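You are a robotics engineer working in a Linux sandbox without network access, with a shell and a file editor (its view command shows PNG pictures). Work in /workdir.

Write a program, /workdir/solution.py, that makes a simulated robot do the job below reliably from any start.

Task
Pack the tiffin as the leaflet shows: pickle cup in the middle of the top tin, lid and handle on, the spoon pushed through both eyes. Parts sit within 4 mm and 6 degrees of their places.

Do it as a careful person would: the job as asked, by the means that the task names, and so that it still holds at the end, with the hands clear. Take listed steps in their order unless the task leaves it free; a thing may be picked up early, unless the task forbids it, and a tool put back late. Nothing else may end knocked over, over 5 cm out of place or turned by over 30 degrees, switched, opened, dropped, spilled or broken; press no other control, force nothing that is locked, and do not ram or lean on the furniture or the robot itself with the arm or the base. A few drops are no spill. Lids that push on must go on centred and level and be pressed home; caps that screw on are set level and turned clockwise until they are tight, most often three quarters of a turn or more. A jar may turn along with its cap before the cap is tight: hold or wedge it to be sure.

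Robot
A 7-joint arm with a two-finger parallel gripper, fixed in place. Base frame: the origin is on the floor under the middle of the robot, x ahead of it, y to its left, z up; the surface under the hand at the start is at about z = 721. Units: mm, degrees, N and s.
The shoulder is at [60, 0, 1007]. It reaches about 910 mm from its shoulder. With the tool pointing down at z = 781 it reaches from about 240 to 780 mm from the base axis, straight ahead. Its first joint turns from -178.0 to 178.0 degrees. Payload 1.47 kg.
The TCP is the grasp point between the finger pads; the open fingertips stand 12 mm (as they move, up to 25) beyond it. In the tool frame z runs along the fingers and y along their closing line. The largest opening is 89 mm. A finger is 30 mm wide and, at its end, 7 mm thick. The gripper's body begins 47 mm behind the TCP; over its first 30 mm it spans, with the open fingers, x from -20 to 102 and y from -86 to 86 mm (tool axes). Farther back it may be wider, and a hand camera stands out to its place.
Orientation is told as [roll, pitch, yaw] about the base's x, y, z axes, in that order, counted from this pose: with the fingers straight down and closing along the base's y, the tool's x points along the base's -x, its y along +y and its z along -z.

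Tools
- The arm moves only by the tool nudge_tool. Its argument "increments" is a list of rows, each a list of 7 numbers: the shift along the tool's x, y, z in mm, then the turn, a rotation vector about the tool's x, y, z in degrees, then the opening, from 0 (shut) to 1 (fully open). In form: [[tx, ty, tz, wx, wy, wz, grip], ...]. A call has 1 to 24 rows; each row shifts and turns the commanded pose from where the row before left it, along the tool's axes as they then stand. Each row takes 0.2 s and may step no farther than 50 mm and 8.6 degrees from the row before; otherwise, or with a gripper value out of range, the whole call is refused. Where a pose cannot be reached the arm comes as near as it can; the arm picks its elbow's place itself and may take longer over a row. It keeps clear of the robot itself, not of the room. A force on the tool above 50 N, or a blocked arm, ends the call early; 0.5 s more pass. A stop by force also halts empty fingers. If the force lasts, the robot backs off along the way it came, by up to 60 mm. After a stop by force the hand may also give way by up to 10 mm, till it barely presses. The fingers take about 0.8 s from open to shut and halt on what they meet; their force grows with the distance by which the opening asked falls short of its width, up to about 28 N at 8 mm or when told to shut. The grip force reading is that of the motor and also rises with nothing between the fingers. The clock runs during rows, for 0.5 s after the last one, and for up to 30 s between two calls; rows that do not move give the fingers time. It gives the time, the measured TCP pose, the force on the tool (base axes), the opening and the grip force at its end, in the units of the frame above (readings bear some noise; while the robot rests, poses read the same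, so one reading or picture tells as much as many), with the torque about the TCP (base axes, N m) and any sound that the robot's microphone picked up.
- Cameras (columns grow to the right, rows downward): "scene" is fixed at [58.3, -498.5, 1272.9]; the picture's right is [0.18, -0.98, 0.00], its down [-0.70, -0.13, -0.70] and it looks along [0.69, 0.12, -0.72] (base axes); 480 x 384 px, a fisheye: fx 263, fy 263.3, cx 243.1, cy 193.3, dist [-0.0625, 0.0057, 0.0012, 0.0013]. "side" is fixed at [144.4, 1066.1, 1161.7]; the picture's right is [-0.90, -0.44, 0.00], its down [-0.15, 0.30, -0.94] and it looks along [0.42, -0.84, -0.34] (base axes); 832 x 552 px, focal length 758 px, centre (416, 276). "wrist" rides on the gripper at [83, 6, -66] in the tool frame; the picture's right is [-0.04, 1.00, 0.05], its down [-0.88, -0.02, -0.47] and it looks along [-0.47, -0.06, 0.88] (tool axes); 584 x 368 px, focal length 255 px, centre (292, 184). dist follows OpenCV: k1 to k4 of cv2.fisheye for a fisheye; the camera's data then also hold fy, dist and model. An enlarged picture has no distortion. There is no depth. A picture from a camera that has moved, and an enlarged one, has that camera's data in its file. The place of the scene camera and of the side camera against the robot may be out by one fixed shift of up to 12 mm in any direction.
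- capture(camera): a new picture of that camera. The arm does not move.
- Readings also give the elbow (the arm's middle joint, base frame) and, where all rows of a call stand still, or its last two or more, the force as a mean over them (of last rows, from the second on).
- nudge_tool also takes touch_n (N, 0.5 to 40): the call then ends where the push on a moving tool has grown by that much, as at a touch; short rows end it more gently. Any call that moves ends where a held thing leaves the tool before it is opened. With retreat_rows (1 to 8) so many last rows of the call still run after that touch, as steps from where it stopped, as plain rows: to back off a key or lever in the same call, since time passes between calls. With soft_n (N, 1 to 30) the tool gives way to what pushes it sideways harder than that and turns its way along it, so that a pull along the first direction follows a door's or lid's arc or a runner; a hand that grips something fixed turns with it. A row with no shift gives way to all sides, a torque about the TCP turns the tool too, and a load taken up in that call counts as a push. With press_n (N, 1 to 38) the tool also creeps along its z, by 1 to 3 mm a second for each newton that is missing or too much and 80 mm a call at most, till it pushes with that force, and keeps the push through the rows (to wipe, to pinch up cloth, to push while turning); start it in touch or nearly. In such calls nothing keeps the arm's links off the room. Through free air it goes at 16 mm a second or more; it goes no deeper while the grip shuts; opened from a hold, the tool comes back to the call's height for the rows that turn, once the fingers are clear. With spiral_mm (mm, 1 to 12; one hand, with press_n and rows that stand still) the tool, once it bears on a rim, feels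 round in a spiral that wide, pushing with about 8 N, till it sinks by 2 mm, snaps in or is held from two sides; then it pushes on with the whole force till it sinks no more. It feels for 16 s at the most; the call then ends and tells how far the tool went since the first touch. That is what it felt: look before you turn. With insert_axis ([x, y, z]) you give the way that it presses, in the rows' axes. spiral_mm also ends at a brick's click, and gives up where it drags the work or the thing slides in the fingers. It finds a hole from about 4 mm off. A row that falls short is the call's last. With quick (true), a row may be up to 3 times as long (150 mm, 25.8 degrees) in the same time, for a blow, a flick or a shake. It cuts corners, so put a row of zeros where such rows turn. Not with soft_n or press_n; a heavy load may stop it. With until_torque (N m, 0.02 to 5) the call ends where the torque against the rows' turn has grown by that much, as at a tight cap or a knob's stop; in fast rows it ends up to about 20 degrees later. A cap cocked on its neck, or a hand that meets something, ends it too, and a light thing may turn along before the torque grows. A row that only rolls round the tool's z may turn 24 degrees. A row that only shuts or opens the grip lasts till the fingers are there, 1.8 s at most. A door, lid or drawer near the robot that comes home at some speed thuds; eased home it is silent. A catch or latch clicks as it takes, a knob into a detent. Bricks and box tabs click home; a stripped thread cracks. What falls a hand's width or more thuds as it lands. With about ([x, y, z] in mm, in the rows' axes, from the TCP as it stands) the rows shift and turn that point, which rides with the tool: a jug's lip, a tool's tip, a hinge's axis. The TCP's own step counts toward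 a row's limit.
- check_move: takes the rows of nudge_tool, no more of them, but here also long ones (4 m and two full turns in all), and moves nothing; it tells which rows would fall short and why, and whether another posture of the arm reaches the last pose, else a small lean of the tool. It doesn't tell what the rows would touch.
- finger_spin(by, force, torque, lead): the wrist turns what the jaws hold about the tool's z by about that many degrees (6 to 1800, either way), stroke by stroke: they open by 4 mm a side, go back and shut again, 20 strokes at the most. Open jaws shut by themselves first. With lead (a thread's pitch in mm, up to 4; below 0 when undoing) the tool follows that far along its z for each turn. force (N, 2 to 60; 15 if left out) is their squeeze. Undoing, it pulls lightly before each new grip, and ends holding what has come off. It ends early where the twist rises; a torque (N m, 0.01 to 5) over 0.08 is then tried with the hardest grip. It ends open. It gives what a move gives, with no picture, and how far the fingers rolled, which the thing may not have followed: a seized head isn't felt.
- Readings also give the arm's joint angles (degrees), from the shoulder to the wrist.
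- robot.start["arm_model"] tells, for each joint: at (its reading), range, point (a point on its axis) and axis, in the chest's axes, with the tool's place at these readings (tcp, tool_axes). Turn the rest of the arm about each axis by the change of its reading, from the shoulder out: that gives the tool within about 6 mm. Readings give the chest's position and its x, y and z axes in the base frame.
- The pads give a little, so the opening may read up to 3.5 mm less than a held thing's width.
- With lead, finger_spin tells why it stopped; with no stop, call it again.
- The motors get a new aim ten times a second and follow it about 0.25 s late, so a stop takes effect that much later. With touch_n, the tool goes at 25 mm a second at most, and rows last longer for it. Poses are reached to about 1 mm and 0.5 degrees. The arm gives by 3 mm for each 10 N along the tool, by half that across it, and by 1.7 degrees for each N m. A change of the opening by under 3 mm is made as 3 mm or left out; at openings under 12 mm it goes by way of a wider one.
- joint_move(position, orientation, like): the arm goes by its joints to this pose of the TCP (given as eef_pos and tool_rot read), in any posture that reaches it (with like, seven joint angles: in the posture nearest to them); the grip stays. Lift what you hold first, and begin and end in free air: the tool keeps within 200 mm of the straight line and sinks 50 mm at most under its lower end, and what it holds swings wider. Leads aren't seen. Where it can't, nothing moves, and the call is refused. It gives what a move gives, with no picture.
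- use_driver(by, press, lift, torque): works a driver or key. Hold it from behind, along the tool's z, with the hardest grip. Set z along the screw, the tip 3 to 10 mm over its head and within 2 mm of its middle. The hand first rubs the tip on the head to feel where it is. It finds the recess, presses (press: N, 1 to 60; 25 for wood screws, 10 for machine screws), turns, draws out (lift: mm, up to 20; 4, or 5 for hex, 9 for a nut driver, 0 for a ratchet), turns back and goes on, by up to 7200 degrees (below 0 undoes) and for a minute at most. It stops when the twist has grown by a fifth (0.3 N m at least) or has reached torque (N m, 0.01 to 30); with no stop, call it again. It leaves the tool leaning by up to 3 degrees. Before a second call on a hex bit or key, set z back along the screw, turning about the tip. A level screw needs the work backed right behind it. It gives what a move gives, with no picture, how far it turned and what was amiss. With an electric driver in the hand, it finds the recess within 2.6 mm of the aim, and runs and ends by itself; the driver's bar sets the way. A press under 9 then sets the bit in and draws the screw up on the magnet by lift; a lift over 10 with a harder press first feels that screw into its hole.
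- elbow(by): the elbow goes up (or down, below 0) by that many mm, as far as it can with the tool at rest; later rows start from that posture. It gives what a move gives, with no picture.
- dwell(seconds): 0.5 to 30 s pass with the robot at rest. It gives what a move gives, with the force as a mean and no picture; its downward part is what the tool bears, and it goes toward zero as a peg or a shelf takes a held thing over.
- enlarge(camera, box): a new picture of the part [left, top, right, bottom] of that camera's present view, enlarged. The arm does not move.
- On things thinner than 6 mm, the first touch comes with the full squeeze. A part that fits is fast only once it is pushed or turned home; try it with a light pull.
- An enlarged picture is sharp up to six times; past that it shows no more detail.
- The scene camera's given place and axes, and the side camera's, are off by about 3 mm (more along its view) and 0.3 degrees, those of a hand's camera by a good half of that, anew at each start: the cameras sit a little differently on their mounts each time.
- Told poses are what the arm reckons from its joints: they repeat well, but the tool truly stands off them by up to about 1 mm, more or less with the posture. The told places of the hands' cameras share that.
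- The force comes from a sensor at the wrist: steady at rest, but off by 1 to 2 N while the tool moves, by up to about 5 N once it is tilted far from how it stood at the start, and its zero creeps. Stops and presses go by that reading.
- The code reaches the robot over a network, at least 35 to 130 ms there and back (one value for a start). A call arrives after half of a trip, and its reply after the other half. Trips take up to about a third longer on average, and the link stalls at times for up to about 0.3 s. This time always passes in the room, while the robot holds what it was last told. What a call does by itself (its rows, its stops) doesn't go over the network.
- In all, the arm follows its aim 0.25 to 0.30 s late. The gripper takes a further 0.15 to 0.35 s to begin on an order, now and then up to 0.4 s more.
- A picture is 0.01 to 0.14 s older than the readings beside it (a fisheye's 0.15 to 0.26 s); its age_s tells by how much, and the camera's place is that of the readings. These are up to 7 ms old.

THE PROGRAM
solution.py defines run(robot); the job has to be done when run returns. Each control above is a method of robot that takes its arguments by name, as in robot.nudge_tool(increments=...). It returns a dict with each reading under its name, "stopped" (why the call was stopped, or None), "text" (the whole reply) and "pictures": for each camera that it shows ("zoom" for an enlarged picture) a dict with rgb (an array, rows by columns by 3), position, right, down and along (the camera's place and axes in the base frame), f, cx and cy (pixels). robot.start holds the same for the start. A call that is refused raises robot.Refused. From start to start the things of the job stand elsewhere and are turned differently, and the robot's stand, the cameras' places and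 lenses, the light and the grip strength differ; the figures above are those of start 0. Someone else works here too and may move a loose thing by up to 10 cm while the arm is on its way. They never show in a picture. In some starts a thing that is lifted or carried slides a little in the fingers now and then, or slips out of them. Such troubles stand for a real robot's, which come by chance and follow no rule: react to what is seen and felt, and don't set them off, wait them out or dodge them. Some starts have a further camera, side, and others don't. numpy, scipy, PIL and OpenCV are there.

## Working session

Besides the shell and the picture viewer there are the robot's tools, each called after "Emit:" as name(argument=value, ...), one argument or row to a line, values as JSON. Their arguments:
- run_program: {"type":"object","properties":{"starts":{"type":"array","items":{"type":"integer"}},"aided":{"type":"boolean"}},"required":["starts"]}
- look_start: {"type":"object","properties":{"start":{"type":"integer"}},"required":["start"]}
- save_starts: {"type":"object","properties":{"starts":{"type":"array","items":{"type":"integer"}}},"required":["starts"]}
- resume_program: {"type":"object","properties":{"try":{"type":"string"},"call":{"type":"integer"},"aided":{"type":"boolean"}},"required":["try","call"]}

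Start 0 reads:
time: 0.0
eef_pos: [278.8, 258.0, 1004.3]
tool_rot: [0.1, -0.1, 0.1]
contact_force: [0.0, 0.0, 0.0]
moment: [0.0, 0.0, 0.0]
opening: 88.8
grasp_force: 0.0
joint angles: [49.2, -27.2, 0.4, 136.6, 0.2, 70.4, -130.5]
elbow: [3.1, -65.7, 1292.1]
chest position: [0.2, 0.1, 1007.0]
chest axes: [[1.0, 0.0001, 0.0], [-0.0001, 1.0, 0.0], [0.0, 0.0, 1.0]]
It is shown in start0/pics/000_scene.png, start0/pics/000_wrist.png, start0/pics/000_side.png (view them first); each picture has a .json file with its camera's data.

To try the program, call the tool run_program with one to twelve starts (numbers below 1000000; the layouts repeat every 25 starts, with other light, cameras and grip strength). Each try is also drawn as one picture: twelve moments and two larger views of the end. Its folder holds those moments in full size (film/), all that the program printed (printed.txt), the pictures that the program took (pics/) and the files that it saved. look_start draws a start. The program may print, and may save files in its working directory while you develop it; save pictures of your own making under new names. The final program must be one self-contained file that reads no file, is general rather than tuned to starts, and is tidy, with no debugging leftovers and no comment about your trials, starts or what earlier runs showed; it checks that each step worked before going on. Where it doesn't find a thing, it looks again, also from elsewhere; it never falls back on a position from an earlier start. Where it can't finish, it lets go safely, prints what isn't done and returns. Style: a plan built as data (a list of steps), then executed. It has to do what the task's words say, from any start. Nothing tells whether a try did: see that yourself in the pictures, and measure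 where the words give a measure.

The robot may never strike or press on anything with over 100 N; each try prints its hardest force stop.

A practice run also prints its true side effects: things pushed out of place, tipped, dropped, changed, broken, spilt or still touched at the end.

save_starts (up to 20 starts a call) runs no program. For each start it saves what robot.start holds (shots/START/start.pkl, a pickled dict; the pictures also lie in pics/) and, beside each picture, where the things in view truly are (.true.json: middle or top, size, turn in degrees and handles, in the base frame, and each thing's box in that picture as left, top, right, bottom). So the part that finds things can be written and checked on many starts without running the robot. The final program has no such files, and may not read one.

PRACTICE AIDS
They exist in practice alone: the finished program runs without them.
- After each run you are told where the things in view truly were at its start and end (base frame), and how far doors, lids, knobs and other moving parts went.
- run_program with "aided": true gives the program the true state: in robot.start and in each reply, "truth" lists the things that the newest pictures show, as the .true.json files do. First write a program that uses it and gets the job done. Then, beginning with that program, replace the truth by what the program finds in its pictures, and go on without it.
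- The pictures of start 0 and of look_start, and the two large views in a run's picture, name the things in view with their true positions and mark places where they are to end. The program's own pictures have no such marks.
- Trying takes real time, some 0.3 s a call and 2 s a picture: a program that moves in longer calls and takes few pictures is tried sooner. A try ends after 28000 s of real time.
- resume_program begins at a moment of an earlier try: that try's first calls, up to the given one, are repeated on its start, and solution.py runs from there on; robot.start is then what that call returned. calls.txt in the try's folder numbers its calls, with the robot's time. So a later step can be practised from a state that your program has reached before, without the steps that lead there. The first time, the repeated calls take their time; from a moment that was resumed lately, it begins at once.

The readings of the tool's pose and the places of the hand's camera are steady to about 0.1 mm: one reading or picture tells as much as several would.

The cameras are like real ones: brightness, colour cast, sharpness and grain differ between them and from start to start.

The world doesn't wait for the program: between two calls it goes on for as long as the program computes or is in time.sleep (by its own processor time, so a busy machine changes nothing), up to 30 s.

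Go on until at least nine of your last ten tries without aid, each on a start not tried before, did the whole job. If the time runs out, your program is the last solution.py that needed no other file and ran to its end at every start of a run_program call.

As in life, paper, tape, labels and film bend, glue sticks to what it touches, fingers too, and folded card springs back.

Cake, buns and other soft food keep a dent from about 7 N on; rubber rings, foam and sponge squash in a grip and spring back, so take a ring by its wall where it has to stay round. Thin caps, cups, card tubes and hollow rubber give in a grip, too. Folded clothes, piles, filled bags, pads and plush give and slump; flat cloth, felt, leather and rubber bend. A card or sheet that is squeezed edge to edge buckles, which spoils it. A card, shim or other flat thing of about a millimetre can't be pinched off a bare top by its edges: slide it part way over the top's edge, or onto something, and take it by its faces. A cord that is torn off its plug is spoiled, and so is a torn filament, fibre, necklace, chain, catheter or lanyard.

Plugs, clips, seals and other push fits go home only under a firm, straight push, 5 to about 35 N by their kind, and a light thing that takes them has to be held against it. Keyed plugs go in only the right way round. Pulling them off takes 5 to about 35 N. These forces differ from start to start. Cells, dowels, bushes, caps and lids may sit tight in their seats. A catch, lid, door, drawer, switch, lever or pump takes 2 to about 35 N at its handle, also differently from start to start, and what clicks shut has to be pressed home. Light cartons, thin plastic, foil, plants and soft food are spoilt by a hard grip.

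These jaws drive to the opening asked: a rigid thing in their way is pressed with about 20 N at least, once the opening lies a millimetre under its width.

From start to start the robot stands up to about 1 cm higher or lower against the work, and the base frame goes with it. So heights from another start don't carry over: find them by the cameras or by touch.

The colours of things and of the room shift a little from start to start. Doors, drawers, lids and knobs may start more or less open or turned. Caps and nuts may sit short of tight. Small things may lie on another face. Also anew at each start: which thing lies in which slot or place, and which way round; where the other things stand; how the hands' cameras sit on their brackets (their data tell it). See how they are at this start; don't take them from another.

```bash
cd /workdir; ls -laR . | head -50; cat start0/pics/*.json; nproc; python3 -c "import cv2,scipy,numpy;print(cv2.__version__,scipy.__version__,numpy.__version__)"
```

```text
.:
total 16
drwxr-xr-x  4 agent agent 4096 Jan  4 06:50 .
drwxr-xr-x 22 root  root  4096 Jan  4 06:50 ..
drwxr-xr-x  2 agent agent 4096 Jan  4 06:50 pics
drwxr-xr-x  3 agent agent 4096 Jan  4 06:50 start0

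./pics:
total 8
drwxr-xr-x 2 agent agent 4096 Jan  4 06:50 .
drwxr-xr-x 4 agent agent 4096 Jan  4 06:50 ..

./start0:
total 12
drwxr-xr-x 3 agent agent 4096 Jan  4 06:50 .
drwxr-xr-x 4 agent agent 4096 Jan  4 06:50 ..
drwxr-xr-x 2 agent agent 4096 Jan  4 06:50 pics

./start0/pics:
total 1280
drwxr-xr-x 2 agent agent   4096 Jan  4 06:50 .
drwxr-xr-x 3 agent agent   4096 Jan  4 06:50 ..
-rw-r--r-- 1 agent agent    272 Jan  1  1970 000_scene.json
-rw-r--r-- 1 agent agent 270550 Jan  1  1970 000_scene.png
-rw-r--r-- 1 agent agent    198 Jan  1  1970 000_side.json
-rw-r--r-- 1 agent agent 724727 Jan  1  1970 000_side.png
-rw-r--r-- 1 agent agent    196 Jan  1  1970 000_wrist.json
-rw-r--r-- 1 agent agent 288742 Jan  1  1970 000_wrist.png
{"position": [58.3, -498.5, 1272.9], "right": [0.1785, -0.9839, 0.0], "down": [-0.7047, -0.1278, -0.6979], "along": [0.6867, 0.1245, -0.7162], "f": 263.0, "cx": 243.1, "cy": 193.3, "fy": 263.3, "dist": [-0.0625, 0.0057, 0.0012, 0.0013], "model": "fisheye", "age_s": 0.222}{"position": [144.4, 1066.1, 1161.7], "right": [-0.8971, -0.4418, 0.0], "down": [-0.1492, 0.3028, -0.9413], "along": [0.4159, -0.8444, -0.3376], "f": 758.3, "cx": 416.0, "cy": 276.0, "age_s": 0.037}{"position": [195.3, 264.5, 1071.2], "right": [0.0434, 0.9981, -0.044], "down": [0.8836, -0.0179, 0.468], "along": [0.4663, -0.0592, -0.8826], "f": 255.4, "cx": 292.0, "cy": 184.0, "age_s": 0.047}2
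4.12.0 1.16.1 2.3.5
```

View /workdir/start0/pics/000_scene.png

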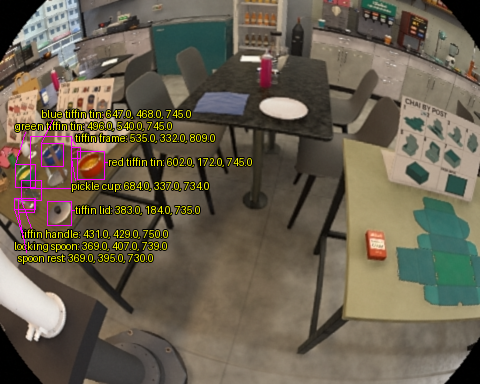

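View /workdir/start0/pics/000_wrist.png

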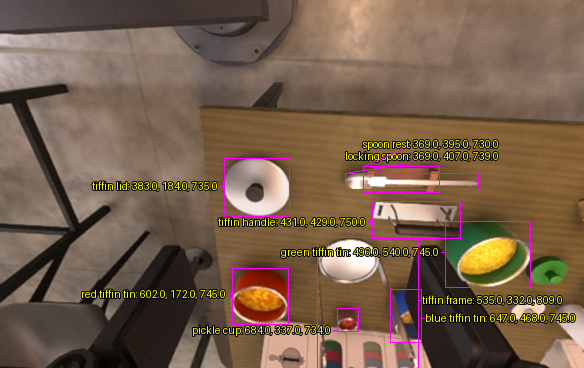

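View /workdir/start0/pics/000_side.png

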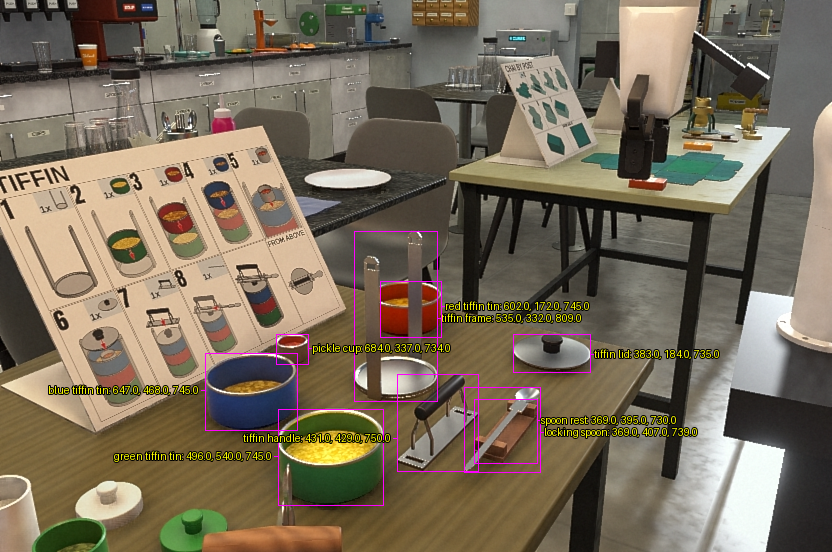

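Emit:
save_starts(
  starts=[0,1,2,3,4,5,6,7,8,9,10,11],
)

```text
shots/0: start.pkl, pics/000_scene.true.json, pics/000_wrist.true.json, pics/000_side.true.json
shots/1: start.pkl, pics/000_scene.true.json, pics/000_wrist.true.json, pics/000_side.true.json
shots/2: start.pkl, pics/000_scene.true.json, pics/000_wrist.true.json, pics/000_side.true.json
shots/3: start.pkl, pics/000_scene.true.json, pics/000_wrist.true.json, pics/000_side.true.json
shots/4: start.pkl, pics/000_scene.true.json, pics/000_wrist.true.json, pics/000_side.true.json
shots/5: start.pkl, pics/000_scene.true.json, pics/000_wrist.true.json, pics/000_side.true.json
shots/6: start.pkl, pics/000_scene.true.json, pics/000_wrist.true.json, pics/000_side.true.json
shots/7: start.pkl, pics/000_scene.true.json, pics/000_wrist.true.json, pics/000_side.true.json
shots/8: start.pkl, pics/000_scene.true.json, pics/000_wrist.true.json, pics/000_side.true.json
shots/9: start.pkl, pics/000_scene.true.json, pics/000_wrist.true.json, pics/000_side.true.json
shots/10: start.pkl, pics/000_scene.true.json, pics/000_wrist.true.json, pics/000_side.true.json
shots/11: start.pkl, pics/000_scene.true.json, pics/000_wrist.true.json, pics/000_side.true.json
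```

```bash
cd /workdir; ls -R shots | head -40; cat shots/0/pics/*.true.json
```

```text
shots:
0
1
10
11
2
3
4
5
6
7
8
9

shots/0:
pics
start.pkl

shots/0/pics:
000_scene.json
000_scene.png
000_scene.true.json
000_side.json
000_side.png
000_side.true.json
000_wrist.json
000_wrist.png
000_wrist.true.json

shots/1:
pics
start.pkl

shots/1/pics:
000_scene.json
000_scene.png
000_scene.true.json
000_side.json
000_side.png
000_side.true.json
{"time_s": 0.0, "things": [{"name": "tiffin frame", "centre": [535.0, 332.0, 809.0], "size": [110.0, 102.0, 176.0], "yaw": -90.0, "tilt": 0, "foot_top_z": [721.0, 897.0], "box": [30, 136, 71, 188]}, {"name": "green tiffin tin", "centre": [496.0, 540.0, 745.0], "size": [100.0, 100.0, 48.0], "yaw": -20.0, "tilt": 0, "foot_top_z": [721.0, 769.0], "box": [15, 164, 35, 187]}, {"name": "red tiffin tin", "centre": [602.0, 172.0, 745.0], "size": [100.0, 100.0, 48.0], "yaw": -21.0, "tilt": 0, "foot_top_z": [721.0, 769.0], "box": [77, 151, 104, 179]}, {"name": "blue tiffin tin", "centre": [647.0, 468.0, 745.0], "size": [100.0, 100.0, 48.0], "yaw": -45.0, "tilt": 0, "foot_top_z": [721.0, 769.0], "box": [41, 143, 63, 166]}, {"name": "pickle cup", "centre": [684.0, 337.0, 734.0], "size": [40.0, 40.0, 26.0], "yaw": 84.0, "tilt": 0, "foot_top_z": [721.0, 747.0], "box": [71, 147, 80, 158]}, {"name": "tiffin lid", "centre": [383.0, 184.0, 735.0], "size": [100.0, 100.0, 27.0], "yaw": 161.0, "tilt": 0, "foot_top_z": [721.0, 748.0], "box": [47, 201, 71, 225]}, {"name": "tiffin handle", "centre": [431.0, 429.0, 750.0], "size": [125.0, 30.0, 58.0], "yaw": -94.0, "tilt": 0, "foot_top_z": [721.0, 779.0], "box": [21, 180, 41, 200]}, {"name": "locking spoon", "centre": [369.0, 407.0, 739.0], "size": [184.0, 24.0, 6.0], "yaw": -92.0, "tilt": 0, "foot_top_z": [736.0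, 742.0], "box": [14, 198, 35, 209]}, {"name": "spoon rest", "centre": [369.0, 395.0, 730.0], "size": [100.0, 32.0, 18.0], "yaw": -92.0, "tilt": 0, "foot_top_z": [721.0, 739.0], "box": [18, 198, 34, 212]}]}{"time_s": 0.0, "things": [{"name": "tiffin frame", "centre": [535.0, 332.0, 809.0], "size": [110.0, 102.0, 176.0], "yaw": -90.0, "tilt": 0, "foot_top_z": [721.0, 897.0], "box": [354, 231, 437, 401]}, {"name": "green tiffin tin", "centre": [496.0, 540.0, 745.0], "size": [100.0, 100.0, 48.0], "yaw": -20.0, "tilt": 0, "foot_top_z": [721.0, 769.0], "box": [278, 409, 383, 505]}, {"name": "red tiffin tin", "centre": [602.0, 172.0, 745.0], "size": [100.0, 100.0, 48.0], "yaw": -21.0, "tilt": 0, "foot_top_z": [721.0, 769.0], "box": [380, 281, 441, 337]}, {"name": "blue tiffin tin", "centre": [647.0, 468.0, 745.0], "size": [100.0, 100.0, 48.0], "yaw": -45.0, "tilt": 0, "foot_top_z": [721.0, 769.0], "box": [205, 353, 297, 430]}, {"name": "pickle cup", "centre": [684.0, 337.0, 734.0], "size": [40.0, 40.0, 26.0], "yaw": 84.0, "tilt": 0, "foot_top_z": [721.0, 747.0], "box": [276, 334, 308, 364]}, {"name": "tiffin lid", "centre": [383.0, 184.0, 735.0], "size": [100.0, 100.0, 27.0], "yaw": 161.0, "tilt": 0, "foot_top_z": [721.0, 748.0], "box": [513, 334, 590, 372]}, {"name": "tiffin handle", "centre": [431.0, 429.0, 750.0], "size": [125.0, 30.0, 58.0], "yaw": -94.0, "tilt": 0, "foot_top_z": [721.0, 779.0], "box": [397, 374, 478, 471]}, {"name": "locking spoon", "centre": [369.0, 407.0, 739.0], "size": [184.0, 24.0, 6.0], "yaw": -92.0, "tilt": 0, "foot_top_z": [736.0, 742.0], "box": [464, 387, 540, 472]}, {"name": "spoon rest", "centre": [369.0, 395.0, 730.0], "size": [100.0, 32.0, 18.0], "yaw": -92.0, "tilt": 0, "foot_top_z": [721.0, 739.0], "box": [474, 399, 537, 463]}]}{"time_s": 0.0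, "things": [{"name": "tiffin frame", "centre": [535.0, 332.0, 809.0], "size": [110.0, 102.0, 176.0], "yaw": -90.0, "tilt": 0, "foot_top_z": [721.0, 897.0], "box": [317, 237, 418, 368]}, {"name": "green tiffin tin", "centre": [496.0, 540.0, 745.0], "size": [100.0, 100.0, 48.0], "yaw": -20.0, "tilt": 0, "foot_top_z": [721.0, 769.0], "box": [445, 221, 530, 287]}, {"name": "red tiffin tin", "centre": [602.0, 172.0, 745.0], "size": [100.0, 100.0, 48.0], "yaw": -21.0, "tilt": 0, "foot_top_z": [721.0, 769.0], "box": [232, 268, 288, 324]}, {"name": "blue tiffin tin", "centre": [647.0, 468.0, 745.0], "size": [100.0, 100.0, 48.0], "yaw": -45.0, "tilt": 0, "foot_top_z": [721.0, 769.0], "box": [390, 289, 421, 342]}, {"name": "pickle cup", "centre": [684.0, 337.0, 734.0], "size": [40.0, 40.0, 26.0], "yaw": 84.0, "tilt": 0, "foot_top_z": [721.0, 747.0], "box": [337, 308, 358, 331]}, {"name": "tiffin lid", "centre": [383.0, 184.0, 735.0], "size": [100.0, 100.0, 27.0], "yaw": 161.0, "tilt": 0, "foot_top_z": [721.0, 748.0], "box": [224, 158, 289, 216]}, {"name": "tiffin handle", "centre": [431.0, 429.0, 750.0], "size": [125.0, 30.0, 58.0], "yaw": -94.0, "tilt": 0, "foot_top_z": [721.0, 779.0], "box": [372, 201, 460, 238]}, {"name": "locking spoon", "centre": [369.0, 407.0, 739.0], "size": [184.0, 24.0, 6.0], "yaw": -92.0, "tilt": 0, "foot_top_z": [736.0, 742.0], "box": [345, 173, 478, 189]}, {"name": "spoon rest", "centre": [369.0, 395.0, 730.0], "size": [100.0, 32.0, 18.0], "yaw": -92.0, "tilt": 0, "foot_top_z": [721.0, 739.0], "box": [363, 166, 439, 192]}]}
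```

Emit:
save_starts(
  starts=[12,13,14,15,16,17,18,19,20,21,22,23,24],
)

```text
shots/12: start.pkl, pics/000_scene.true.json, pics/000_wrist.true.json, pics/000_side.true.json
shots/13: start.pkl, pics/000_scene.true.json, pics/000_wrist.true.json, pics/000_side.true.json
shots/14: start.pkl, pics/000_scene.true.json, pics/000_wrist.true.json, pics/000_side.true.json
shots/15: start.pkl, pics/000_scene.true.json, pics/000_wrist.true.json, pics/000_side.true.json
shots/16: start.pkl, pics/000_scene.true.json, pics/000_wrist.true.json, pics/000_side.true.json
shots/17: start.pkl, pics/000_scene.true.json, pics/000_wrist.true.json, pics/000_side.true.json
shots/18: start.pkl, pics/000_scene.true.json, pics/000_wrist.true.json, pics/000_side.true.json
shots/19: start.pkl, pics/000_scene.true.json, pics/000_wrist.true.json, pics/000_side.true.json
shots/20: start.pkl, pics/000_scene.true.json, pics/000_wrist.true.json, pics/000_side.true.json
shots/21: start.pkl, pics/000_scene.true.json, pics/000_wrist.true.json, pics/000_side.true.json
shots/22: start.pkl, pics/000_scene.true.json, pics/000_wrist.true.json, pics/000_side.true.json
shots/23: start.pkl, pics/000_scene.true.json, pics/000_wrist.true.json, pics/000_side.true.json
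shots/24: start.pkl, pics/000_scene.true.json, pics/000_wrist.true.json, pics/000_side.true.json
```

```bash
cd /workdir; cat > ls_shots.py <<'E'
import pickle,json,glob,sys,os
import numpy as np
for s in sorted(map(int,os.listdir('shots'))):
    st=pickle.load(open(f'shots/{s}/start.pkl','rb'))
    T={}
    for f in glob.glob(f'shots/{s}/pics/*.true.json'):
        for t in json.load(open(f))['things']: T[t['name']]=t
    print(s,st['eef_pos'],st['tool_rot'],list(st['pictures']), st['pictures']['wrist']['f'],st['pictures']['wrist']['position'],st['pictures']['wrist']['rgb'].shape)
    for n,t in T.items(): print('   ',n,t['centre'],t['size'],t['yaw'],t['tilt'],t['foot_top_z'], [k for k in t if k not in('name','centre','size','yaw','tilt','foot_top_z','box')])
E
python3 ls_shots.py | head -130; python3 -c "
import pickle
st=pickle.load(open('shots/0/start.pkl','rb'))
for k,v in st.items():
    if k!='pictures': print(k,v)
print({k:(v if k!='rgb' else v.shape) for k,v in st['pictures']['wrist'].items()})
"
```

```text
0 [278.8, 258.0, 1004.3] [0.1, -0.1, 0.1] ['scene', 'wrist', 'side'] 255.4 [ 195.3  264.5 1071.2] (368, 584, 3)
    tiffin frame [535.0, 332.0, 809.0] [110.0, 102.0, 176.0] -90.0 0 [721.0, 897.0] []
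    green tiffin tin [496.0, 540.0, 745.0] [100.0, 100.0, 48.0] -20.0 0 [721.0, 769.0] []
    red tiffin tin [602.0, 172.0, 745.0] [100.0, 100.0, 48.0] -21.0 0 [721.0, 769.0] []
    blue tiffin tin [647.0, 468.0, 745.0] [100.0, 100.0, 48.0] -45.0 0 [721.0, 769.0] []
    pickle cup [684.0, 337.0, 734.0] [40.0, 40.0, 26.0] 84.0 0 [721.0, 747.0] []
    tiffin lid [383.0, 184.0, 735.0] [100.0, 100.0, 27.0] 161.0 0 [721.0, 748.0] []
    tiffin handle [431.0, 429.0, 750.0] [125.0, 30.0, 58.0] -94.0 0 [721.0, 779.0] []
    locking spoon [369.0, 407.0, 739.0] [184.0, 24.0, 6.0] -92.0 0 [736.0, 742.0] []
    spoon rest [369.0, 395.0, 730.0] [100.0, 32.0, 18.0] -92.0 0 [721.0, 739.0] []
1 [194.9, 375.0, 1080.9] [-0.1, 0.0, 0.1] ['scene', 'wrist', 'side'] 216.0 [ 106.7  379.2 1147.1] (368, 584, 3)
    tiffin frame [522.0, 420.0, 817.0] [110.0, 102.0, 176.0] 0.0 0 [729.0, 905.0] []
    green tiffin tin [275.0, 646.0, 753.0] [100.0, 100.0, 48.0] 50.0 0 [729.0, 777.0] []
    red tiffin tin [501.0, 581.0, 753.0] [100.0, 100.0, 48.0] -153.0 0 [729.0, 777.0] []
    blue tiffin tin [527.0, 270.0, 753.0] [100.0, 100.0, 48.0] -168.0 0 [729.0, 777.0] []
    pickle cup [361.0, 530.0, 742.0] [40.0, 40.0, 26.0] -166.0 0 [729.0, 755.0] []
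    tiffin lid [352.0, 252.0, 743.0] [100.0, 100.0, 27.0] -40.0 0 [729.0, 756.0] []
    tiffin handle [353.0, 398.0, 758.0] [125.0, 30.0, 58.0] -96.0 0 [729.0, 787.0] []
    locking spoon [263.0, 443.0, 747.0] [184.0, 24.0, 6.0] -79.0 0 [744.0, 750.0] []
    spoon rest [254.0, 439.0, 738.0] [100.0, 32.0, 18.0] -72.0 0 [729.0, 747.0] []
2 [475.9, 242.6, 1093.1] [-0.1, 0.0, 0.0] ['scene', 'wrist', 'side'] 213.3 [ 389.3  241.3 1165.1] (368, 584, 3)
    tiffin frame [567.0, 363.0, 823.0] [110.0, 102.0, 176.0] -81.0 0 [735.0, 911.0] []
    green tiffin tin [555.0, 578.0, 759.0] [100.0, 100.0, 48.0] -50.0 0 [735.0, 783.0] []
    red tiffin tin [513.0, 183.0, 759.0] [100.0, 100.0, 48.0] 129.0 0 [735.0, 783.0] []
    blue tiffin tin [412.0, 506.0, 759.0] [100.0, 100.0, 48.0] 82.0 0 [735.0, 783.0] []
    pickle cup [601.0, 272.0, 748.0] [40.0, 40.0, 26.0] 165.0 0 [735.0, 761.0] []
    tiffin lid [331.0, 211.0, 748.0] [100.0, 100.0, 27.0] -147.0 0 [735.0, 762.0] []
    tiffin handle [433.0, 380.0, 764.0] [125.0, 30.0, 58.0] 72.0 0 [735.0, 793.0] []
    locking spoon [304.0, 402.0, 753.0] [184.0, 24.0, 6.0] -87.0 0 [749.0, 756.0] []
    spoon rest [317.0, 389.0, 744.0] [100.0, 32.0, 18.0] -81.0 0 [735.0, 753.0] []
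    leaflet [770.0, 439.0, 867.0] [420.0, 193.0, 265.0] -91.0 0 [735.0, 1000.0] []
3 [236.5, 329.8, 1090.1] [0.0, 0.0, -0.1] ['scene', 'wrist', 'side'] 254.4 [ 146.1  336.  1161.4] (368, 584, 3)
    tiffin frame [568.0, 43.0, 808.0] [110.0, 102.0, 176.0] -170.0 0 [720.0, 896.0] []
    green tiffin tin [306.0, 82.0, 744.0] [100.0, 100.0, 48.0] 13.0 0 [720.0, 768.0] []
    red tiffin tin [702.0, 70.0, 744.0] [100.0, 100.0, 48.0] 35.0 0 [720.0, 768.0] []
    blue tiffin tin [650.0, 234.0, 744.0] [100.0, 100.0, 48.0] -91.0 0 [720.0, 768.0] []
    pickle cup [409.0, 329.0, 733.0] [40.0, 40.0, 26.0] -163.0 0 [720.0, 746.0] []
    tiffin lid [294.0, 238.0, 733.0] [100.0, 100.0, 27.0] 154.0 0 [720.0, 747.0] []
    tiffin handle [462.0, 179.0, 749.0] [125.0, 30.0, 58.0] 94.0 0 [720.0, 778.0] []
    locking spoon [497.0, 284.0, 738.0] [184.0, 24.0, 6.0] -179.0 0 [735.0, 740.0] []
    spoon rest [486.0, 282.0, 729.0] [100.0, 32.0, 18.0] 171.0 0 [720.0, 738.0] []
4 [314.7, 367.4, 1019.1] [0.0, 0.0, 0.0] ['scene', 'wrist', 'side'] 257.1 [ 225.4  363.3 1087.5] (368, 584, 3)
    tiffin frame [552.0, 400.0, 813.0] [110.0, 102.0, 176.0] -63.0 0 [725.0, 901.0] []
    green tiffin tin [386.0, 635.0, 749.0] [100.0, 100.0, 48.0] 135.0 0 [725.0, 773.0] []
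    red tiffin tin [458.0, 236.0, 749.0] [100.0, 100.0, 48.0] 161.0 0 [725.0, 773.0] []
    blue tiffin tin [530.0, 604.0, 749.0] [100.0, 100.0, 48.0] -172.0 0 [725.0, 773.0] []
    pickle cup [461.0, 375.0, 738.0] [40.0, 40.0, 26.0] 99.0 0 [725.0, 751.0] []
    tiffin lid [294.0, 291.0, 738.0] [100.0, 100.0, 27.0] 62.0 0 [725.0, 752.0] []
    tiffin handle [382.0, 427.0, 754.0] [125.0, 30.0, 58.0] -90.0 0 [725.0, 783.0] []
    locking spoon [311.0, 474.0, 730.0] [184.0, 24.0, 6.0] -77.0 0 [728.0, 733.0] []
    spoon rest [306.0, 466.0, 734.0] [100.0, 32.0, 18.0] -113.0 0 [725.0, 743.0] []
    stirring spoon [303.0, 757.0, 791.0] [24.0, 8.0, 120.0] -104.0 0 [731.0, 851.0] []
5 [97.3, 411.2, 997.5] [0.0, 0.0, -0.1] ['scene', 'wrist', 'side'] 236.7 [   9.1  416.2 1069.5] (368, 584, 3)
    tiffin frame [481.0, 353.0, 808.0] [110.0, 102.0, 176.0] -105.0 0 [720.0, 896.0] []
    green tiffin tin [567.0, 168.0, 744.0] [100.0, 100.0, 48.0] -15.0 0 [720.0, 768.0] []
    red tiffin tin [591.0, 505.0, 744.0] [100.0, 100.0, 48.0] -21.0 0 [720.0, 768.0] []
    blue tiffin tin [443.0, 559.0, 744.0] [100.0, 100.0, 48.0] 137.0 0 [720.0, 768.0] []
    pickle cup [287.0, 569.0, 733.0] [40.0, 40.0, 26.0] -36.0 0 [720.0, 746.0] []
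    tiffin lid [402.0, 156.0, 733.0] [100.0, 100.0, 27.0] -7.0 0 [720.0, 747.0] []
    tiffin handle [375.0, 306.0, 749.0] [125.0, 30.0, 58.0] -102.0 0 [720.0, 778.0] []
    locking spoon [287.0, 340.0, 734.0] [184.0, 24.0, 6.0] -90.0 9 [717.0, 751.0] []
    spoon rest [275.0, 326.0, 729.0] [100.0, 32.0, 18.0] -113.0 0 [720.0, 738.0] []
    stirring spoon [332.0, 732.0, 786.0] [24.0, 8.0, 120.0] -85.0 0 [726.0, 846.0] []
6 [384.7, 345.4, 997.9] [0.0, 0.0, 0.1] ['scene', 'wrist', 'side'] 241.2 [ 297.6  345.  1069.1] (368, 584, 3)
    tiffin frame [484.0, 457.0, 805.0] [110.0, 102.0, 176.0] -124.0 0 [717.0, 893.0] []
    green tiffin tin [566.0, 285.0, 741.0] [100.0, 100.0, 48.0] 98.0 0 [717.0, 765.0] []
    red tiffin tin [315.0, 620.0, 741.0] [100.0, 100.0, 48.0] -137.0 0 [717.0, 765.0] []
    blue tiffin tin [510.0, 579.0, 741.0] [100.0, 100.0, 48.0] -78.0 0 [717.0, 765.0] []
    pickle cup [232.0, 522.0, 730.0] [40.0, 40.0, 26.0] 62.0 0 [717.0, 743.0] []
    tiffin lid [328.0, 272.0, 730.0] [100.0, 100.0, 27.0] 113.0 0 [717.0, 744.0] []
    tiffin handle [363.0, 443.0, 746.0] [125.0, 30.0, 58.0] 93.0 0 [717.0, 775.0] []
    locking spoon [290.0, 428.0, 735.0] [184.0, 24.0, 6.0] -83.0 0 [732.0, 737.0] []
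    spoon rest [305.0, 426.0, 726.0] [100.0, 32.0, 18.0] -88.0 0 [717.0, 735.0] []
    leaflet [754.0, 436.0, 850.0] [420.0, 193.0, 265.0] -87.0 0 [717.0, 982.0] []
7 [459.2, 56.5, 989.7] [-0.1, 0.0, 0.0] ['scene', 'wrist', 'side'] 250.8 [ 368.6   62.2 1060.8] (368, 584, 3)
    tiffin frame [444.0, 219.0, 807.0] [110.0, 102.0, 176.0] -72.0 0 [719.0, 895.0] []
    green tiffin tin [563.0, 589.0, 743.0] [100.0, 100.0, 48.0] 163.0 0 [719.0, 767.0] []
    red tiffin tin [391.0, 570.0, 743.0] [100.0, 100.0, 48.0] 11.0 0 [719.0, 767.0] []
    blue tiffin tin [554.0, 309.0, 743.0] [100.0, 100.0, 48.0] -13.0 0 [719.0, 767.0] []
    pickle cup [597.0, 448.0, 732.0] [40.0, 40.0, 26.0] -174.0 0 [719.0, 745.0] []
    tiffin lid [320.0, 221.0, 732.0] [100.0, 100.0, 27.0] -84.0 0 [719.0, 746.0] []
    tiffin handle [417.0, 416.0, 748.0] [125.0, 30.0, 58.0] -65.0 0 [719.0, 777.0] []
    locking spoon [319.0, 396.0, 725.0] [184.0, 24.0, 6.0] -102.0 0 [722.0, 728.0] []
    spoon rest [321.0, 382.0, 728.0] [100.0, 32.0, 18.0] -52.0 0 [719.0, 737.0] []
8 [459.4, 25.8, 1006.6] [-0.1, 0.0, -0.1] ['scene', 'wrist', 'side'] 230.8 [ 372.6   21.8 1074. ] (368, 584, 3)
    tiffin frame [635.0, 313.0, 813.0] [110.0, 102.0, 176.0] -178.0 0 [725.0, 901.0] []
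    green tiffin tin [656.0, 129.0, 749.0] [100.0, 100.0, 48.0] -155.0 0 [725.0, 773.0] []
    red tiffin tin [438.0, 523.0, 749.0] [100.0, 100.0, 48.0] -97.0 0 [725.0, 773.0] []
    blue tiffin tin [583.0, 476.0, 749.0] [100.0, 100.0, 48.0] 2.0 0 [725.0, 773.0] []
    pickle cup [547.0, 380.0, 738.0] [40.0, 40.0, 26.0] 17.0 0 [725.0, 751.0] []
    tiffin lid [404.0, 167.0, 739.0] [100.0, 100.0, 27.0] 118.0 0 [725.0, 752.0] []
    tiffin handle [537.0, 163.0, 754.0] [125.0, 30.0, 58.0] 62.0 0 [725.0, 783.0] []
    locking spoon [374.0, 332.0, 743.0] [184.0, 24.0, 6.0] -110.0 0 [740.0, 746.0] []
    spoon rest [371.0, 322.0, 734.0] [100.0, 32.0, 18.0] -80.0 180 [725.0, 743.0] []
9 [421.6, -191.0, 1032.8] [0.0, 0.0, 0.0] ['scene', 'wrist', 'side'] 218.0 [ 337.1 -184.8 1102.2] (368, 584, 3)
    tiffin frame [487.0, 51.0, 816.0] [110.0, 102.0, 176.0] -129.0 0 [728.0, 904.0] []
    green tiffin tin [705.0, 277.0, 752.0] [100.0, 100.0, 48.0] 148.0 0 [728.0, 776.0] []
    red tiffin tin [717.0, 54.0, 752.0] [100.0, 100.0, 48.0] -85.0 0 [728.0, 776.0] []
    blue tiffin tin [334.0, 45.0, 752.0] [100.0, 100.0, 48.0] 71.0 0 [728.0, 776.0] []
    pickle cup [361.0, 334.0, 741.0] [40.0, 40.0, 26.0] 90.0 0 [728.0, 754.0] []
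    tiffin lid [338.0, 220.0, 741.0] [100.0, 100.0, 27.0] 7.0 0 [728.0, 755.0] []
    tiffin handle [529.0, 162.0, 757.0] [125.0, 30.0, 58.0] 180.0 0 [728.0, 786.0] []
    locking spoon [508.0, 267.0, 734.0] [184.0, 24.0, 6.0] -165.0 0 [731.0, 736.0] []
    leaflet [545.0, -145.0, 860.0] [420.0, 193.0, 265.0] -178.0 0 [728.0, 993.0] []
10 [460.4, 28.0, 1033.2] [0.0, 0.0, 0.0] ['scene', 'wrist', 'side'] 241.4 [ 372.5   25.7 1098.7] (368, 584, 3)
    tiffin frame [671.0, -2.0, 812.0] [110.0, 102.0, 176.0] -145.0 0 [724.0, 900.0] []
    green tiffin tin [767.0, 169.0, 748.0] [100.0, 100.0, 48.0] -164.0 0 [724.0, 772.0] []
    red tiffin tin [659.0, 269.0, 748.0] [100.0, 100.0, 48.0] -59.0 0 [724.0, 772.0] []
    blue tiffin tin [548.0, -157.0, 748.0] [100.0, 100.0, 48.0] 158.0 0 [724.0, 772.0] []
    pickle cup [583.0, 119.0, 737.0] [40.0, 40.0, 26.0] 62.0 0 [724.0, 750.0] []
    tiffin lid [480.0, -35.0, 737.0] [100.0, 100.0, 27.0] -9.0 0 [724.0, 751.0] []
    tiffin handle [389.0, 141.0, 753.0] [125.0, 30.0, 58.0] 46.0 0 [724.0, 782.0] []
    locking spoon [495.0, 154.0, 742.0] [184.0, 24.0, 6.0] -139.0 0 [739.0, 744.0] []
    spoon rest [485.0, 163.0, 733.0] [100.0, 32.0, 18.0] 73.0 180 [724.0, 742.0] []
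11 [457.8, 86.8, 1094.2] [0.0, 0.0, -0.1] ['scene', 'wrist', 'side'] 261.0 [ 370.3   86.9 1163.2] (368, 584, 3)
    tiffin frame [595.0, 9.0, 819.0] [110.0, 102.0, 176.0] -23.0 0 [731.0, 907.0] []
    green tiffin tin [485.0, -113.0, 755.0] [100.0, 100.0, 48.0] -23.0 0 [731.0, 779.0] []
    red tiffin tin [683.0, 97.0, 755.0] [100.0, 100.0, 48.0] -142.0 0 [731.0, 779.0] []
    blue tiffin tin [617.0, 266.0, 755.0] [100.0, 100.0, 48.0] 136.0 0 [731.0, 779.0] []
    pickle cup [844.0, 140.0, 744.0] [40.0, 40.0, 26.0] -134.0 0 [731.0, 757.0] []
    tiffin lid [359.0, -10.0, 745.0] [100.0, 100.0, 27.0] 67.0 0 [731.0, 758.0] []
    tiffin handle [539.0, 108.0, 760.0] [125.0, 30.0, 58.0] -138.0 0 [731.0, 789.0] []
    locking spoon [472.0, 200.0, 746.0] [184.0, 24.0, 6.0] -123.0 9 [729.0, 763.0] []
    spoon rest [473.0, 178.0, 740.0] [100.0, 32.0, 18.0] -100.0 0 [731.0, 749.0] []
12 [-8.5, 507.7, 1048.5] [0.0, 0.0, 0.2] ['scene', 'wrist', 'side'] 216.3 [ -95.8  513.3 1114.5] (368, 584, 3)
    tiffin frame [448.0, 530.0, 804.0] [110.0, 102.0, 176.0] -103.0 0 [716.0, 892.0] []
    green tiffin tin [495.0, 729.0, 740.0] [100.0, 100.0, 48.0] 6.0 0 [716.0, 764.0] []
    red tiffin tin [300.0, 685.0, 740.0] [100.0, 100.0, 48.0] -98.0 0 [716.0, 764.0] []
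    blue tiffin tin [498.0, 370.0, 740.0] [100.0, 100.0, 48.0] 75.0 0 [716.0, 764.0] []
    pickle cup [354.0, 491.0, 729.0] [40.0, 40.0, 26.0] 170.0 0 [716.0, 742.0] []
stopped None
text time: 0.0
eef_pos: [278.8, 258.0, 1004.3]
tool_rot: [0.1, -0.1, 0.1]
contact_force: [0.0, 0.0, 0.0]
moment: [0.0, 0.0, 0.0]
opening: 88.8
grasp_force: 0.0
joint angles: [49.2, -27.2, 0.4, 136.6, 0.2, 70.4, -130.5]
elbow: [3.1, -65.7, 1292.1]
chest position: [0.2, 0.1, 1007.0]
chest axes: [[1.0, 0.0001, 0.0], [-0.0001, 1.0, 0.0], [0.0, 0.0, 1.0]]
time 0.0
eef_pos [278.8, 258.0, 1004.3]
tool_rot [0.1, -0.1, 0.1]
contact_force [0.0, 0.0, 0.0]
moment [0.0, 0.0, 0.0]
opening 88.8
grasp_force 0.0
joint angles [49.2, -27.2, 0.4, 136.6, 0.2, 70.4, -130.5]
elbow [3.1, -65.7, 1292.1]
chest position [0.2, 0.1, 1007.0]
chest axes [[1.0, 0.0001, 0.0], [-0.0001, 1.0, 0.0], [0.0, 0.0, 1.0]]
arm_model {'at': [49.24, -27.21, 0.41, 136.6, 0.16, 70.44, -130.49], 'range': [[-175.0, 175.0], [-116.0, 118.0], [-175.0, 175.0], [-3.0, 181.0], [-175.0, 175.0], [-95.0, 178.0], [-175.0, 175.0]], 'point': [[60.0, 0.0, 0.0], [60.0, 0.0, 0.0], [-27.5, -101.5, 260.6], [2.7, -65.9, 284.6], [228.8, 199.7, 244.0], [228.8, 199.7, 244.0], [278.4, 257.7, 147.2]], 'axis': [[0.0, 0.0, 1.0], [-0.7575, 0.6529, 0.0], [-0.2986, -0.3464, 0.8893], [-0.7616, 0.648, -0.0033], [0.6121, 0.7177, -0.332], [-0.761, 0.6487, -0.0007], [0.0025, 0.0018, -1.0]], 'slides': [False, False, False, False, False, False, False], 'tcp': [278.8, 258.0, -2.6], 'tool_axes': [[-1.0, -0.0008, -0.0025], [-0.0008, 1.0, 0.0018], [0.0025, 0.0018, -1.0]]}
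{'position': array([ 195.3,  264.5, 1071.2]), 'right': array([ 0.0434,  0.9981, -0.044 ]), 'down': array([ 0.8836, -0.0179,  0.468 ]), 'along': array([ 0.4663, -0.0592, -0.8826]), 'f': 255.4, 'cx': 292.0, 'cy': 184.0, 'age_s': 0.047, 'rgb': (368, 584, 3)}
```

```bash
cd /workdir; python3 ls_shots.py | sed -n 125,300p | sed 's/\.0//g; s/tiffin //; s/ \[\]//' 
```

```text
12 [-8.5, 507.7, 1048.5] [0, 0, 0.2] ['scene', 'wrist', 'side'] 216.3 [ -95.8  513.3 1114.5] (368, 584, 3)
    frame [448, 530, 804] [110, 102, 176] -103 0 [716, 892]
    green tin [495, 729, 740] [100, 100, 48] 6 0 [716, 764]
    red tin [300, 685, 740] [100, 100, 48] -98 0 [716, 764]
    blue tin [498, 370, 740] [100, 100, 48] 75 0 [716, 764]
    pickle cup [354, 491, 729] [40, 40, 26] 170 0 [716, 742]
    lid [347, 339, 729] [100, 100, 27] -32 0 [716, 743]
    handle [384, 614, 745] [125, 30, 58] 12 0 [716, 774]
    locking spoon [200, 506, 730] [184, 24, 6] -85 10 [713, 747]
    spoon rest [214, 496, 725] [100, 32, 18] -50 0 [716, 734]
13 [77.1, 466.4, 1003.3] [0, 0, 0] ['scene', 'wrist', 'side'] 235.3 [  -9.9  466.5 1073. ] (368, 584, 3)
    frame [614, 394, 809] [110, 102, 176] -90 0 [721, 897]
    green tin [599, 599, 745] [100, 100, 48] 120 0 [721, 769]
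    red tin [601, 237, 745] [100, 100, 48] 28 0 [721, 769]
    blue tin [457, 609, 745] [100, 100, 48] -106 0 [721, 769]
    pickle cup [328, 456, 734] [40, 40, 26] -97 0 [721, 747]
    lid [361, 217, 734] [100, 100, 27] 15 0 [721, 748]
    handle [479, 437, 750] [125, 30, 58] 90 0 [721, 779]
    locking spoon [396, 420, 735] [184, 24, 6] -86 12 [718, 753]
    spoon rest [382, 404, 730] [100, 32, 18] -131 0 [721, 739]
    stirring spoon [341, 735, 787] [24, 8, 120] -115 0 [727, 847]
14 [460.5, 267.4, 1056.9] [0, 0, 0] ['scene', 'wrist', 'side'] 263.4 [ 373.9  271.5 1125.6] (368, 584, 3)
    frame [538, 312, 823] [110, 102, 176] -98 0 [735, 911]
    green tin [554, 153, 759] [100, 100, 48] 98 0 [735, 783]
    red tin [395, 463, 759] [100, 100, 48] -168 0 [735, 783]
    blue tin [584, 505, 759] [100, 100, 48] 98 0 [735, 783]
    pickle cup [466, 384, 748] [40, 40, 26] 40 0 [735, 761]
    lid [373, 139, 748] [100, 100, 27] -21 0 [735, 762]
    handle [384, 269, 764] [125, 30, 58] -72 0 [735, 793]
    locking spoon [289, 368, 740] [184, 24, 6] -98 0 [738, 743]
    spoon rest [290, 361, 744] [100, 32, 18] -66 0 [735, 753]
    leaflet [781, 382, 867] [420, 193, 265] -85 0 [735, 1000]
15 [339.3, 411, 1076.3] [0.1, 0, 0] ['scene', 'wrist', 'side'] 219.7 [ 249.4  414.  1148.1] (368, 584, 3)
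    frame [568, 373, 820] [110, 102, 176] -85 0 [732, 908]
    green tin [614, 548, 756] [100, 100, 48] -46 0 [732, 780]
    red tin [633, 210, 756] [100, 100, 48] 30 0 [732, 780]
    blue tin [471, 615, 756] [100, 100, 48] 134 0 [732, 780]
    pickle cup [326, 408, 745] [40, 40, 26] -112 0 [732, 758]
    lid [370, 232, 745] [100, 100, 27] -26 0 [732, 759]
    handle [450, 364, 761] [125, 30, 58] -87 0 [732, 790]
    locking spoon [389, 415, 750] [184, 24, 6] -89 0 [747, 752]
    spoon rest [391, 404, 741] [100, 32, 18] -86 0 [732, 750]
    stirring spoon [403, 729, 798] [24, 8, 120] -66 0 [738, 858]
16 [401.3, 230.6, 1042.6] [0, 0, -0.1] ['scene', 'wrist', 'side'] 255.6 [ 308.   229.1 1111.9] (368, 584, 3)
    frame [454, 404, 807] [110, 102, 176] -23 0 [719, 895]
    green tin [199, 452, 743] [100, 100, 48] -70 0 [719, 767]
    red tin [336, 573, 743] [100, 100, 48] 29 0 [719, 767]
    blue tin [562, 303, 743] [100, 100, 48] -60 0 [719, 767]
    pickle cup [279, 638, 732] [40, 40, 26] -19 0 [719, 745]
    lid [430, 174, 732] [100, 100, 27] -29 0 [719, 746]
    handle [372, 363, 748] [125, 30, 58] -52 0 [719, 777]
    locking spoon [293, 327, 737] [184, 24, 6] -47 0 [734, 739]
    spoon rest [296, 324, 728] [100, 32, 18] -47 0 [719, 737]
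17 [428.1, 318.8, 1056.7] [0, -0.1, 0] ['scene', 'wrist', 'side'] 216.2 [ 343.   319.9 1126.6] (368, 584, 3)
    frame [645, 196, 805] [110, 102, 176] -21 0 [717, 893]
    green tin [636, 22, 741] [100, 100, 48] -18 0 [717, 765]
    red tin [653, 319, 741] [100, 100, 48] 27 0 [717, 765]
    blue tin [465, 320, 741] [100, 100, 48] 14 0 [717, 765]
    pickle cup [449, 451, 730] [40, 40, 26] 11 0 [717, 743]
    lid [481, -50, 730] [100, 100, 27] -61 0 [717, 744]
    handle [481, 113, 746] [125, 30, 58] -94 0 [717, 775]
    locking spoon [389, 132, 723] [184, 24, 6] -104 0 [720, 726]
    stirring spoon [367, 509, 783] [24, 8, 120] -92 0 [723, 843]
    carrier handle [368, 563, 794] [80, 26, 142] -2 0 [723, 864]
    spoon block [366, 517, 735] [140, 60, 36] -92 0 [717, 753]
    green pot lid [522, 491, 730] [56, 56, 27] 63 0 [717, 744]
    spoon rest [384, 130, 726] [100, 32, 18] -64 0 [717, 735]
    spacer sleeve [444, 546, 734] [22, 22, 34] 44 0 [717, 751]
    green fennel pot [509, 575, 752] [50, 50, 70] 26 0 [717, 787]
18 [81.2, 516.1, 1027.5] [0, 0, 0.1] ['scene', 'wrist', 'side'] 264.4 [  -6.6  522.6 1097.9] (368, 584, 3)
    frame [601, 397, 808] [110, 102, 176] -5 0 [720, 896]
    green tin [360, 610, 744] [100, 100, 48] 169 0 [720, 768]
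    red tin [591, 257, 744] [100, 100, 48] 49 0 [720, 768]
    blue tin [564, 597, 744] [100, 100, 48] -147 0 [720, 768]
    pickle cup [336, 394, 733] [40, 40, 26] -58 0 [720, 746]
    lid [397, 249, 733] [100, 100, 27] 25 0 [720, 747]
    handle [460, 458, 749] [125, 30, 58] -98 0 [720, 778]
    locking spoon [403, 443, 738] [184, 24, 6] -84 0 [735, 740]
    stirring spoon [336, 784, 786] [24, 8, 120] -99 0 [726, 846]
    spoon rest [392, 433, 729] [100, 32, 18] -80 0 [720, 738]
19 [222.7, 342.4, 1090.7] [0, 0, 0.1] ['scene', 'wrist', 'side'] 234.2 [ 136.8  345.6 1157.2] (368, 584, 3)
    frame [585, 331, 816] [110, 102, 176] 5 0 [728, 904]
    green tin [457, 506, 752] [100, 100, 48] -49 0 [728, 776]
    red tin [573, 123, 752] [100, 100, 48] -155 0 [728, 776]
    blue tin [633, 481, 752] [100, 100, 48] -13 0 [728, 776]
    pickle cup [481, 243, 741] [40, 40, 26] -66 0 [728, 754]
    lid [377, 146, 742] [100, 100, 27] 101 0 [728, 755]
    handle [466, 360, 757] [125, 30, 58] -146 0 [728, 786]
    locking spoon [328, 334, 735] [184, 24, 6] -87 4 [727, 743]
    spoon rest [341, 323, 737] [100, 32, 18] -38 0 [728, 746]
20 [48.3, 512.9, 1022.7] [0.1, -0.1, 0] ['scene', 'wrist', 'side'] 237.6 [ -34.7  517.4 1088.3] (368, 584, 3)
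    frame [542, 365, 806] [110, 102, 176] 128 0 [718, 894]
    green tin [546, 183, 742] [100, 100, 48] -157 0 [718, 766]
    red tin [511, 552, 742] [100, 100, 48] 50 0 [718, 766]
    blue tin [334, 548, 742] [100, 100, 48] 0 0 [718, 766]
    pickle cup [262, 427, 731] [40, 40, 26] -53 0 [718, 744]
    lid [334, 188, 731] [100, 100, 27] 89 0 [718, 745]
    handle [403, 338, 747] [125, 30, 58] -75 0 [718, 776]
    locking spoon [313, 373, 723] [184, 24, 6] -89 0 [721, 726]
    stirring spoon [294, 736, 784] [24, 8, 120] -64 0 [724, 844]
    carrier handle [270, 784, 794] [80, 26, 142] 26 0 [724, 865]
    spoon rest [316, 356, 727] [100, 32, 18] -52 0 [718, 736]
    spoon block [290, 743, 736] [140, 60, 36] -64 0 [718, 754]
21 [176.8, 468.7, 992.3] [0, 0, 0] ['scene', 'wrist', 'side'] 214 [  82.5  471.4 1063.6] (368, 584, 3)
    frame [509, 307, 805] [110, 102, 176] -94 0 [717, 893]
    green tin [379, 511, 741] [100, 100, 48] -18 0 [717, 765]
    red tin [425, 125, 741] [100, 100, 48] 8 0 [717, 765]
    blue tin [537, 436, 741] [100, 100, 48] -7 0 [717, 765]
    pickle cup [511, 565, 730] [40, 40, 26] -34 0 [717, 743]
    lid [311, 134, 730] [100, 100, 27] 72 0 [717, 744]
    handle [410, 286, 746] [125, 30, 58] -95 0 [717, 775]
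    locking spoon [335, 317, 735] [184, 24, 6] -101 2 [731, 739]
    stirring spoon [346, 674, 783] [24, 8, 120] -80 0 [723, 843]
    spoon rest [326, 305, 726] [100, 32, 18] -86 0 [717, 735]
    carrier handle [335, 727, 794] [80, 26, 142] 10 0 [723, 864]
    spoon block [343, 682, 735] [140, 60, 36] -80 0 [717, 753]
    spacer sleeve [434, 715, 734] [22, 22, 34] 10 0 [717, 751]
    green pot lid [492, 640, 730] [56, 56, 27] 0 0 [717, 744]
22 [86.8, 407.8, 1036.9] [-0.1, 0, 0] ['scene', 'wrist', 'side'] 226.4 [  -6.9  403.4 1108.6] (368, 584, 3)
    frame [514, 450, 814] [110, 102, 176] -90 0 [726, 902]
    green tin [335, 700, 750] [100, 100, 48] 2 0 [726, 774]
    red tin [558, 315, 750] [100, 100, 48] -93 0 [726, 774]
    blue tin [531, 636, 750] [100, 100, 48] -43 0 [726, 774]
    pickle cup [383, 567, 739] [40, 40, 26] 15 0 [726, 752]
    lid [259, 325, 739] [100, 100, 27] -17 0 [726, 753]
    handle [397, 413, 755] [125, 30, 58] -102 0 [726, 784]
    locking spoon [323, 522, 741] [184, 24, 6] -95 10 [723, 758]
    spoon rest [307, 505, 735] [100, 32, 18] -118 0 [726, 744]
23 [-8.8, 413.5, 1032.5] [0, 0, 0] ['scene', 'wrist', 'side'] 262.2 [ -91.6  418.5 1098. ] (368, 584, 3)
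    frame [495, 393, 805] [110, 102, 176] -73 0 [717, 893]
    green tin [509, 597, 741] [100, 100, 48] -179 0 [717, 765]
    red tin [296, 548, 741] [100, 100, 48] 10 0 [717, 765]
    blue tin [524, 259, 741] [100, 100, 48] -77 0 [717, 765]
    pickle cup [391, 442, 730] [40, 40, 26] 7 0 [717, 743]
    lid [390, 188, 731] [100, 100, 27] 99 0 [717, 744]
    handle [347, 321, 746] [125, 30, 58] -96 0 [717, 775]
    locking spoon [281, 273, 735] [184, 24, 6] -98 0 [732, 738]
    stirring spoon [239, 677, 784] [24, 8, 120] -97 0 [723, 844]
24 [407.4, 220.1, 1028.1] [0.1, 0, 0] ['scene', 'wrist', 'side'] 233.7 [ 322.6  226.1 1098.2] (368, 584, 3)
    frame [619, 409, 806] [110, 102, 176] 21 0 [718, 894]
    green tin [575, 583, 742] [100, 100, 48] 60 0 [718, 766]
    red tin [606, 253, 742] [100, 100, 48] 48 0 [718, 766]
    blue tin [378, 573, 742] [100, 100, 48] 178 0 [718, 766]
    pickle cup [525, 344, 731] [40, 40, 26] -84 0 [718, 744]
    lid [424, 201, 732] [100, 100, 27] -148 0 [718, 745]
    handle [430, 403, 747] [125, 30, 58] -68 0 [718, 776]
    locking spoon [369, 384, 736] [184, 24, 6] -88 0 [733, 739]
    spoon rest [351, 370, 727] [100, 32, 18] 122 180 [718, 736]
```

```bash
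cd /workdir; mkdir -p v; cat > mont.py <<'E'
import cv2,numpy as np,sys
def mont(files,cols,out,w=None,labels=None):
    ims=[cv2.imread(f) if isinstance(f,str) else f for f in files]
    if w: ims=[cv2.resize(i,(w,int(i.shape[0]*w/i.shape[1])),interpolation=cv2.INTER_AREA if w<i.shape[1] else cv2.INTER_CUBIC) for i in ims]
    H=max(i.shape[0] for i in ims);W=max(i.shape[1] for i in ims)
    rows=(len(ims)+cols-1)//cols
    M=np.zeros((rows*H,cols*W,3),np.uint8)
    for k,i in enumerate(ims):
        i=i.copy()
        if labels: cv2.putText(i,str(labels[k]),(5,20),0,0.7,(0,255,255),2)
        M[k//cols*H:k//cols*H+i.shape[0],k%cols*W:k%cols*W+i.shape[1]]=i
    cv2.imwrite(out,M)
if __name__=='__main__':
    mont(sys.argv[4:],int(sys.argv[2]),sys.argv[1],int(sys.argv[3]) or None,[f.split('/')[-1][:-4] for f in sys.argv[4:]])
E
python3 -c "
from mont import *
mont([f'shots/{s}/pics/000_side.png' for s in range(1,7)],2,'v/a.png',labels=range(1,7))
mont([f'shots/{s}/pics/000_wrist.png' for s in range(1,13)],3,'v/b.png',labels=range(1,13))
"
```

```text
(no output)
```

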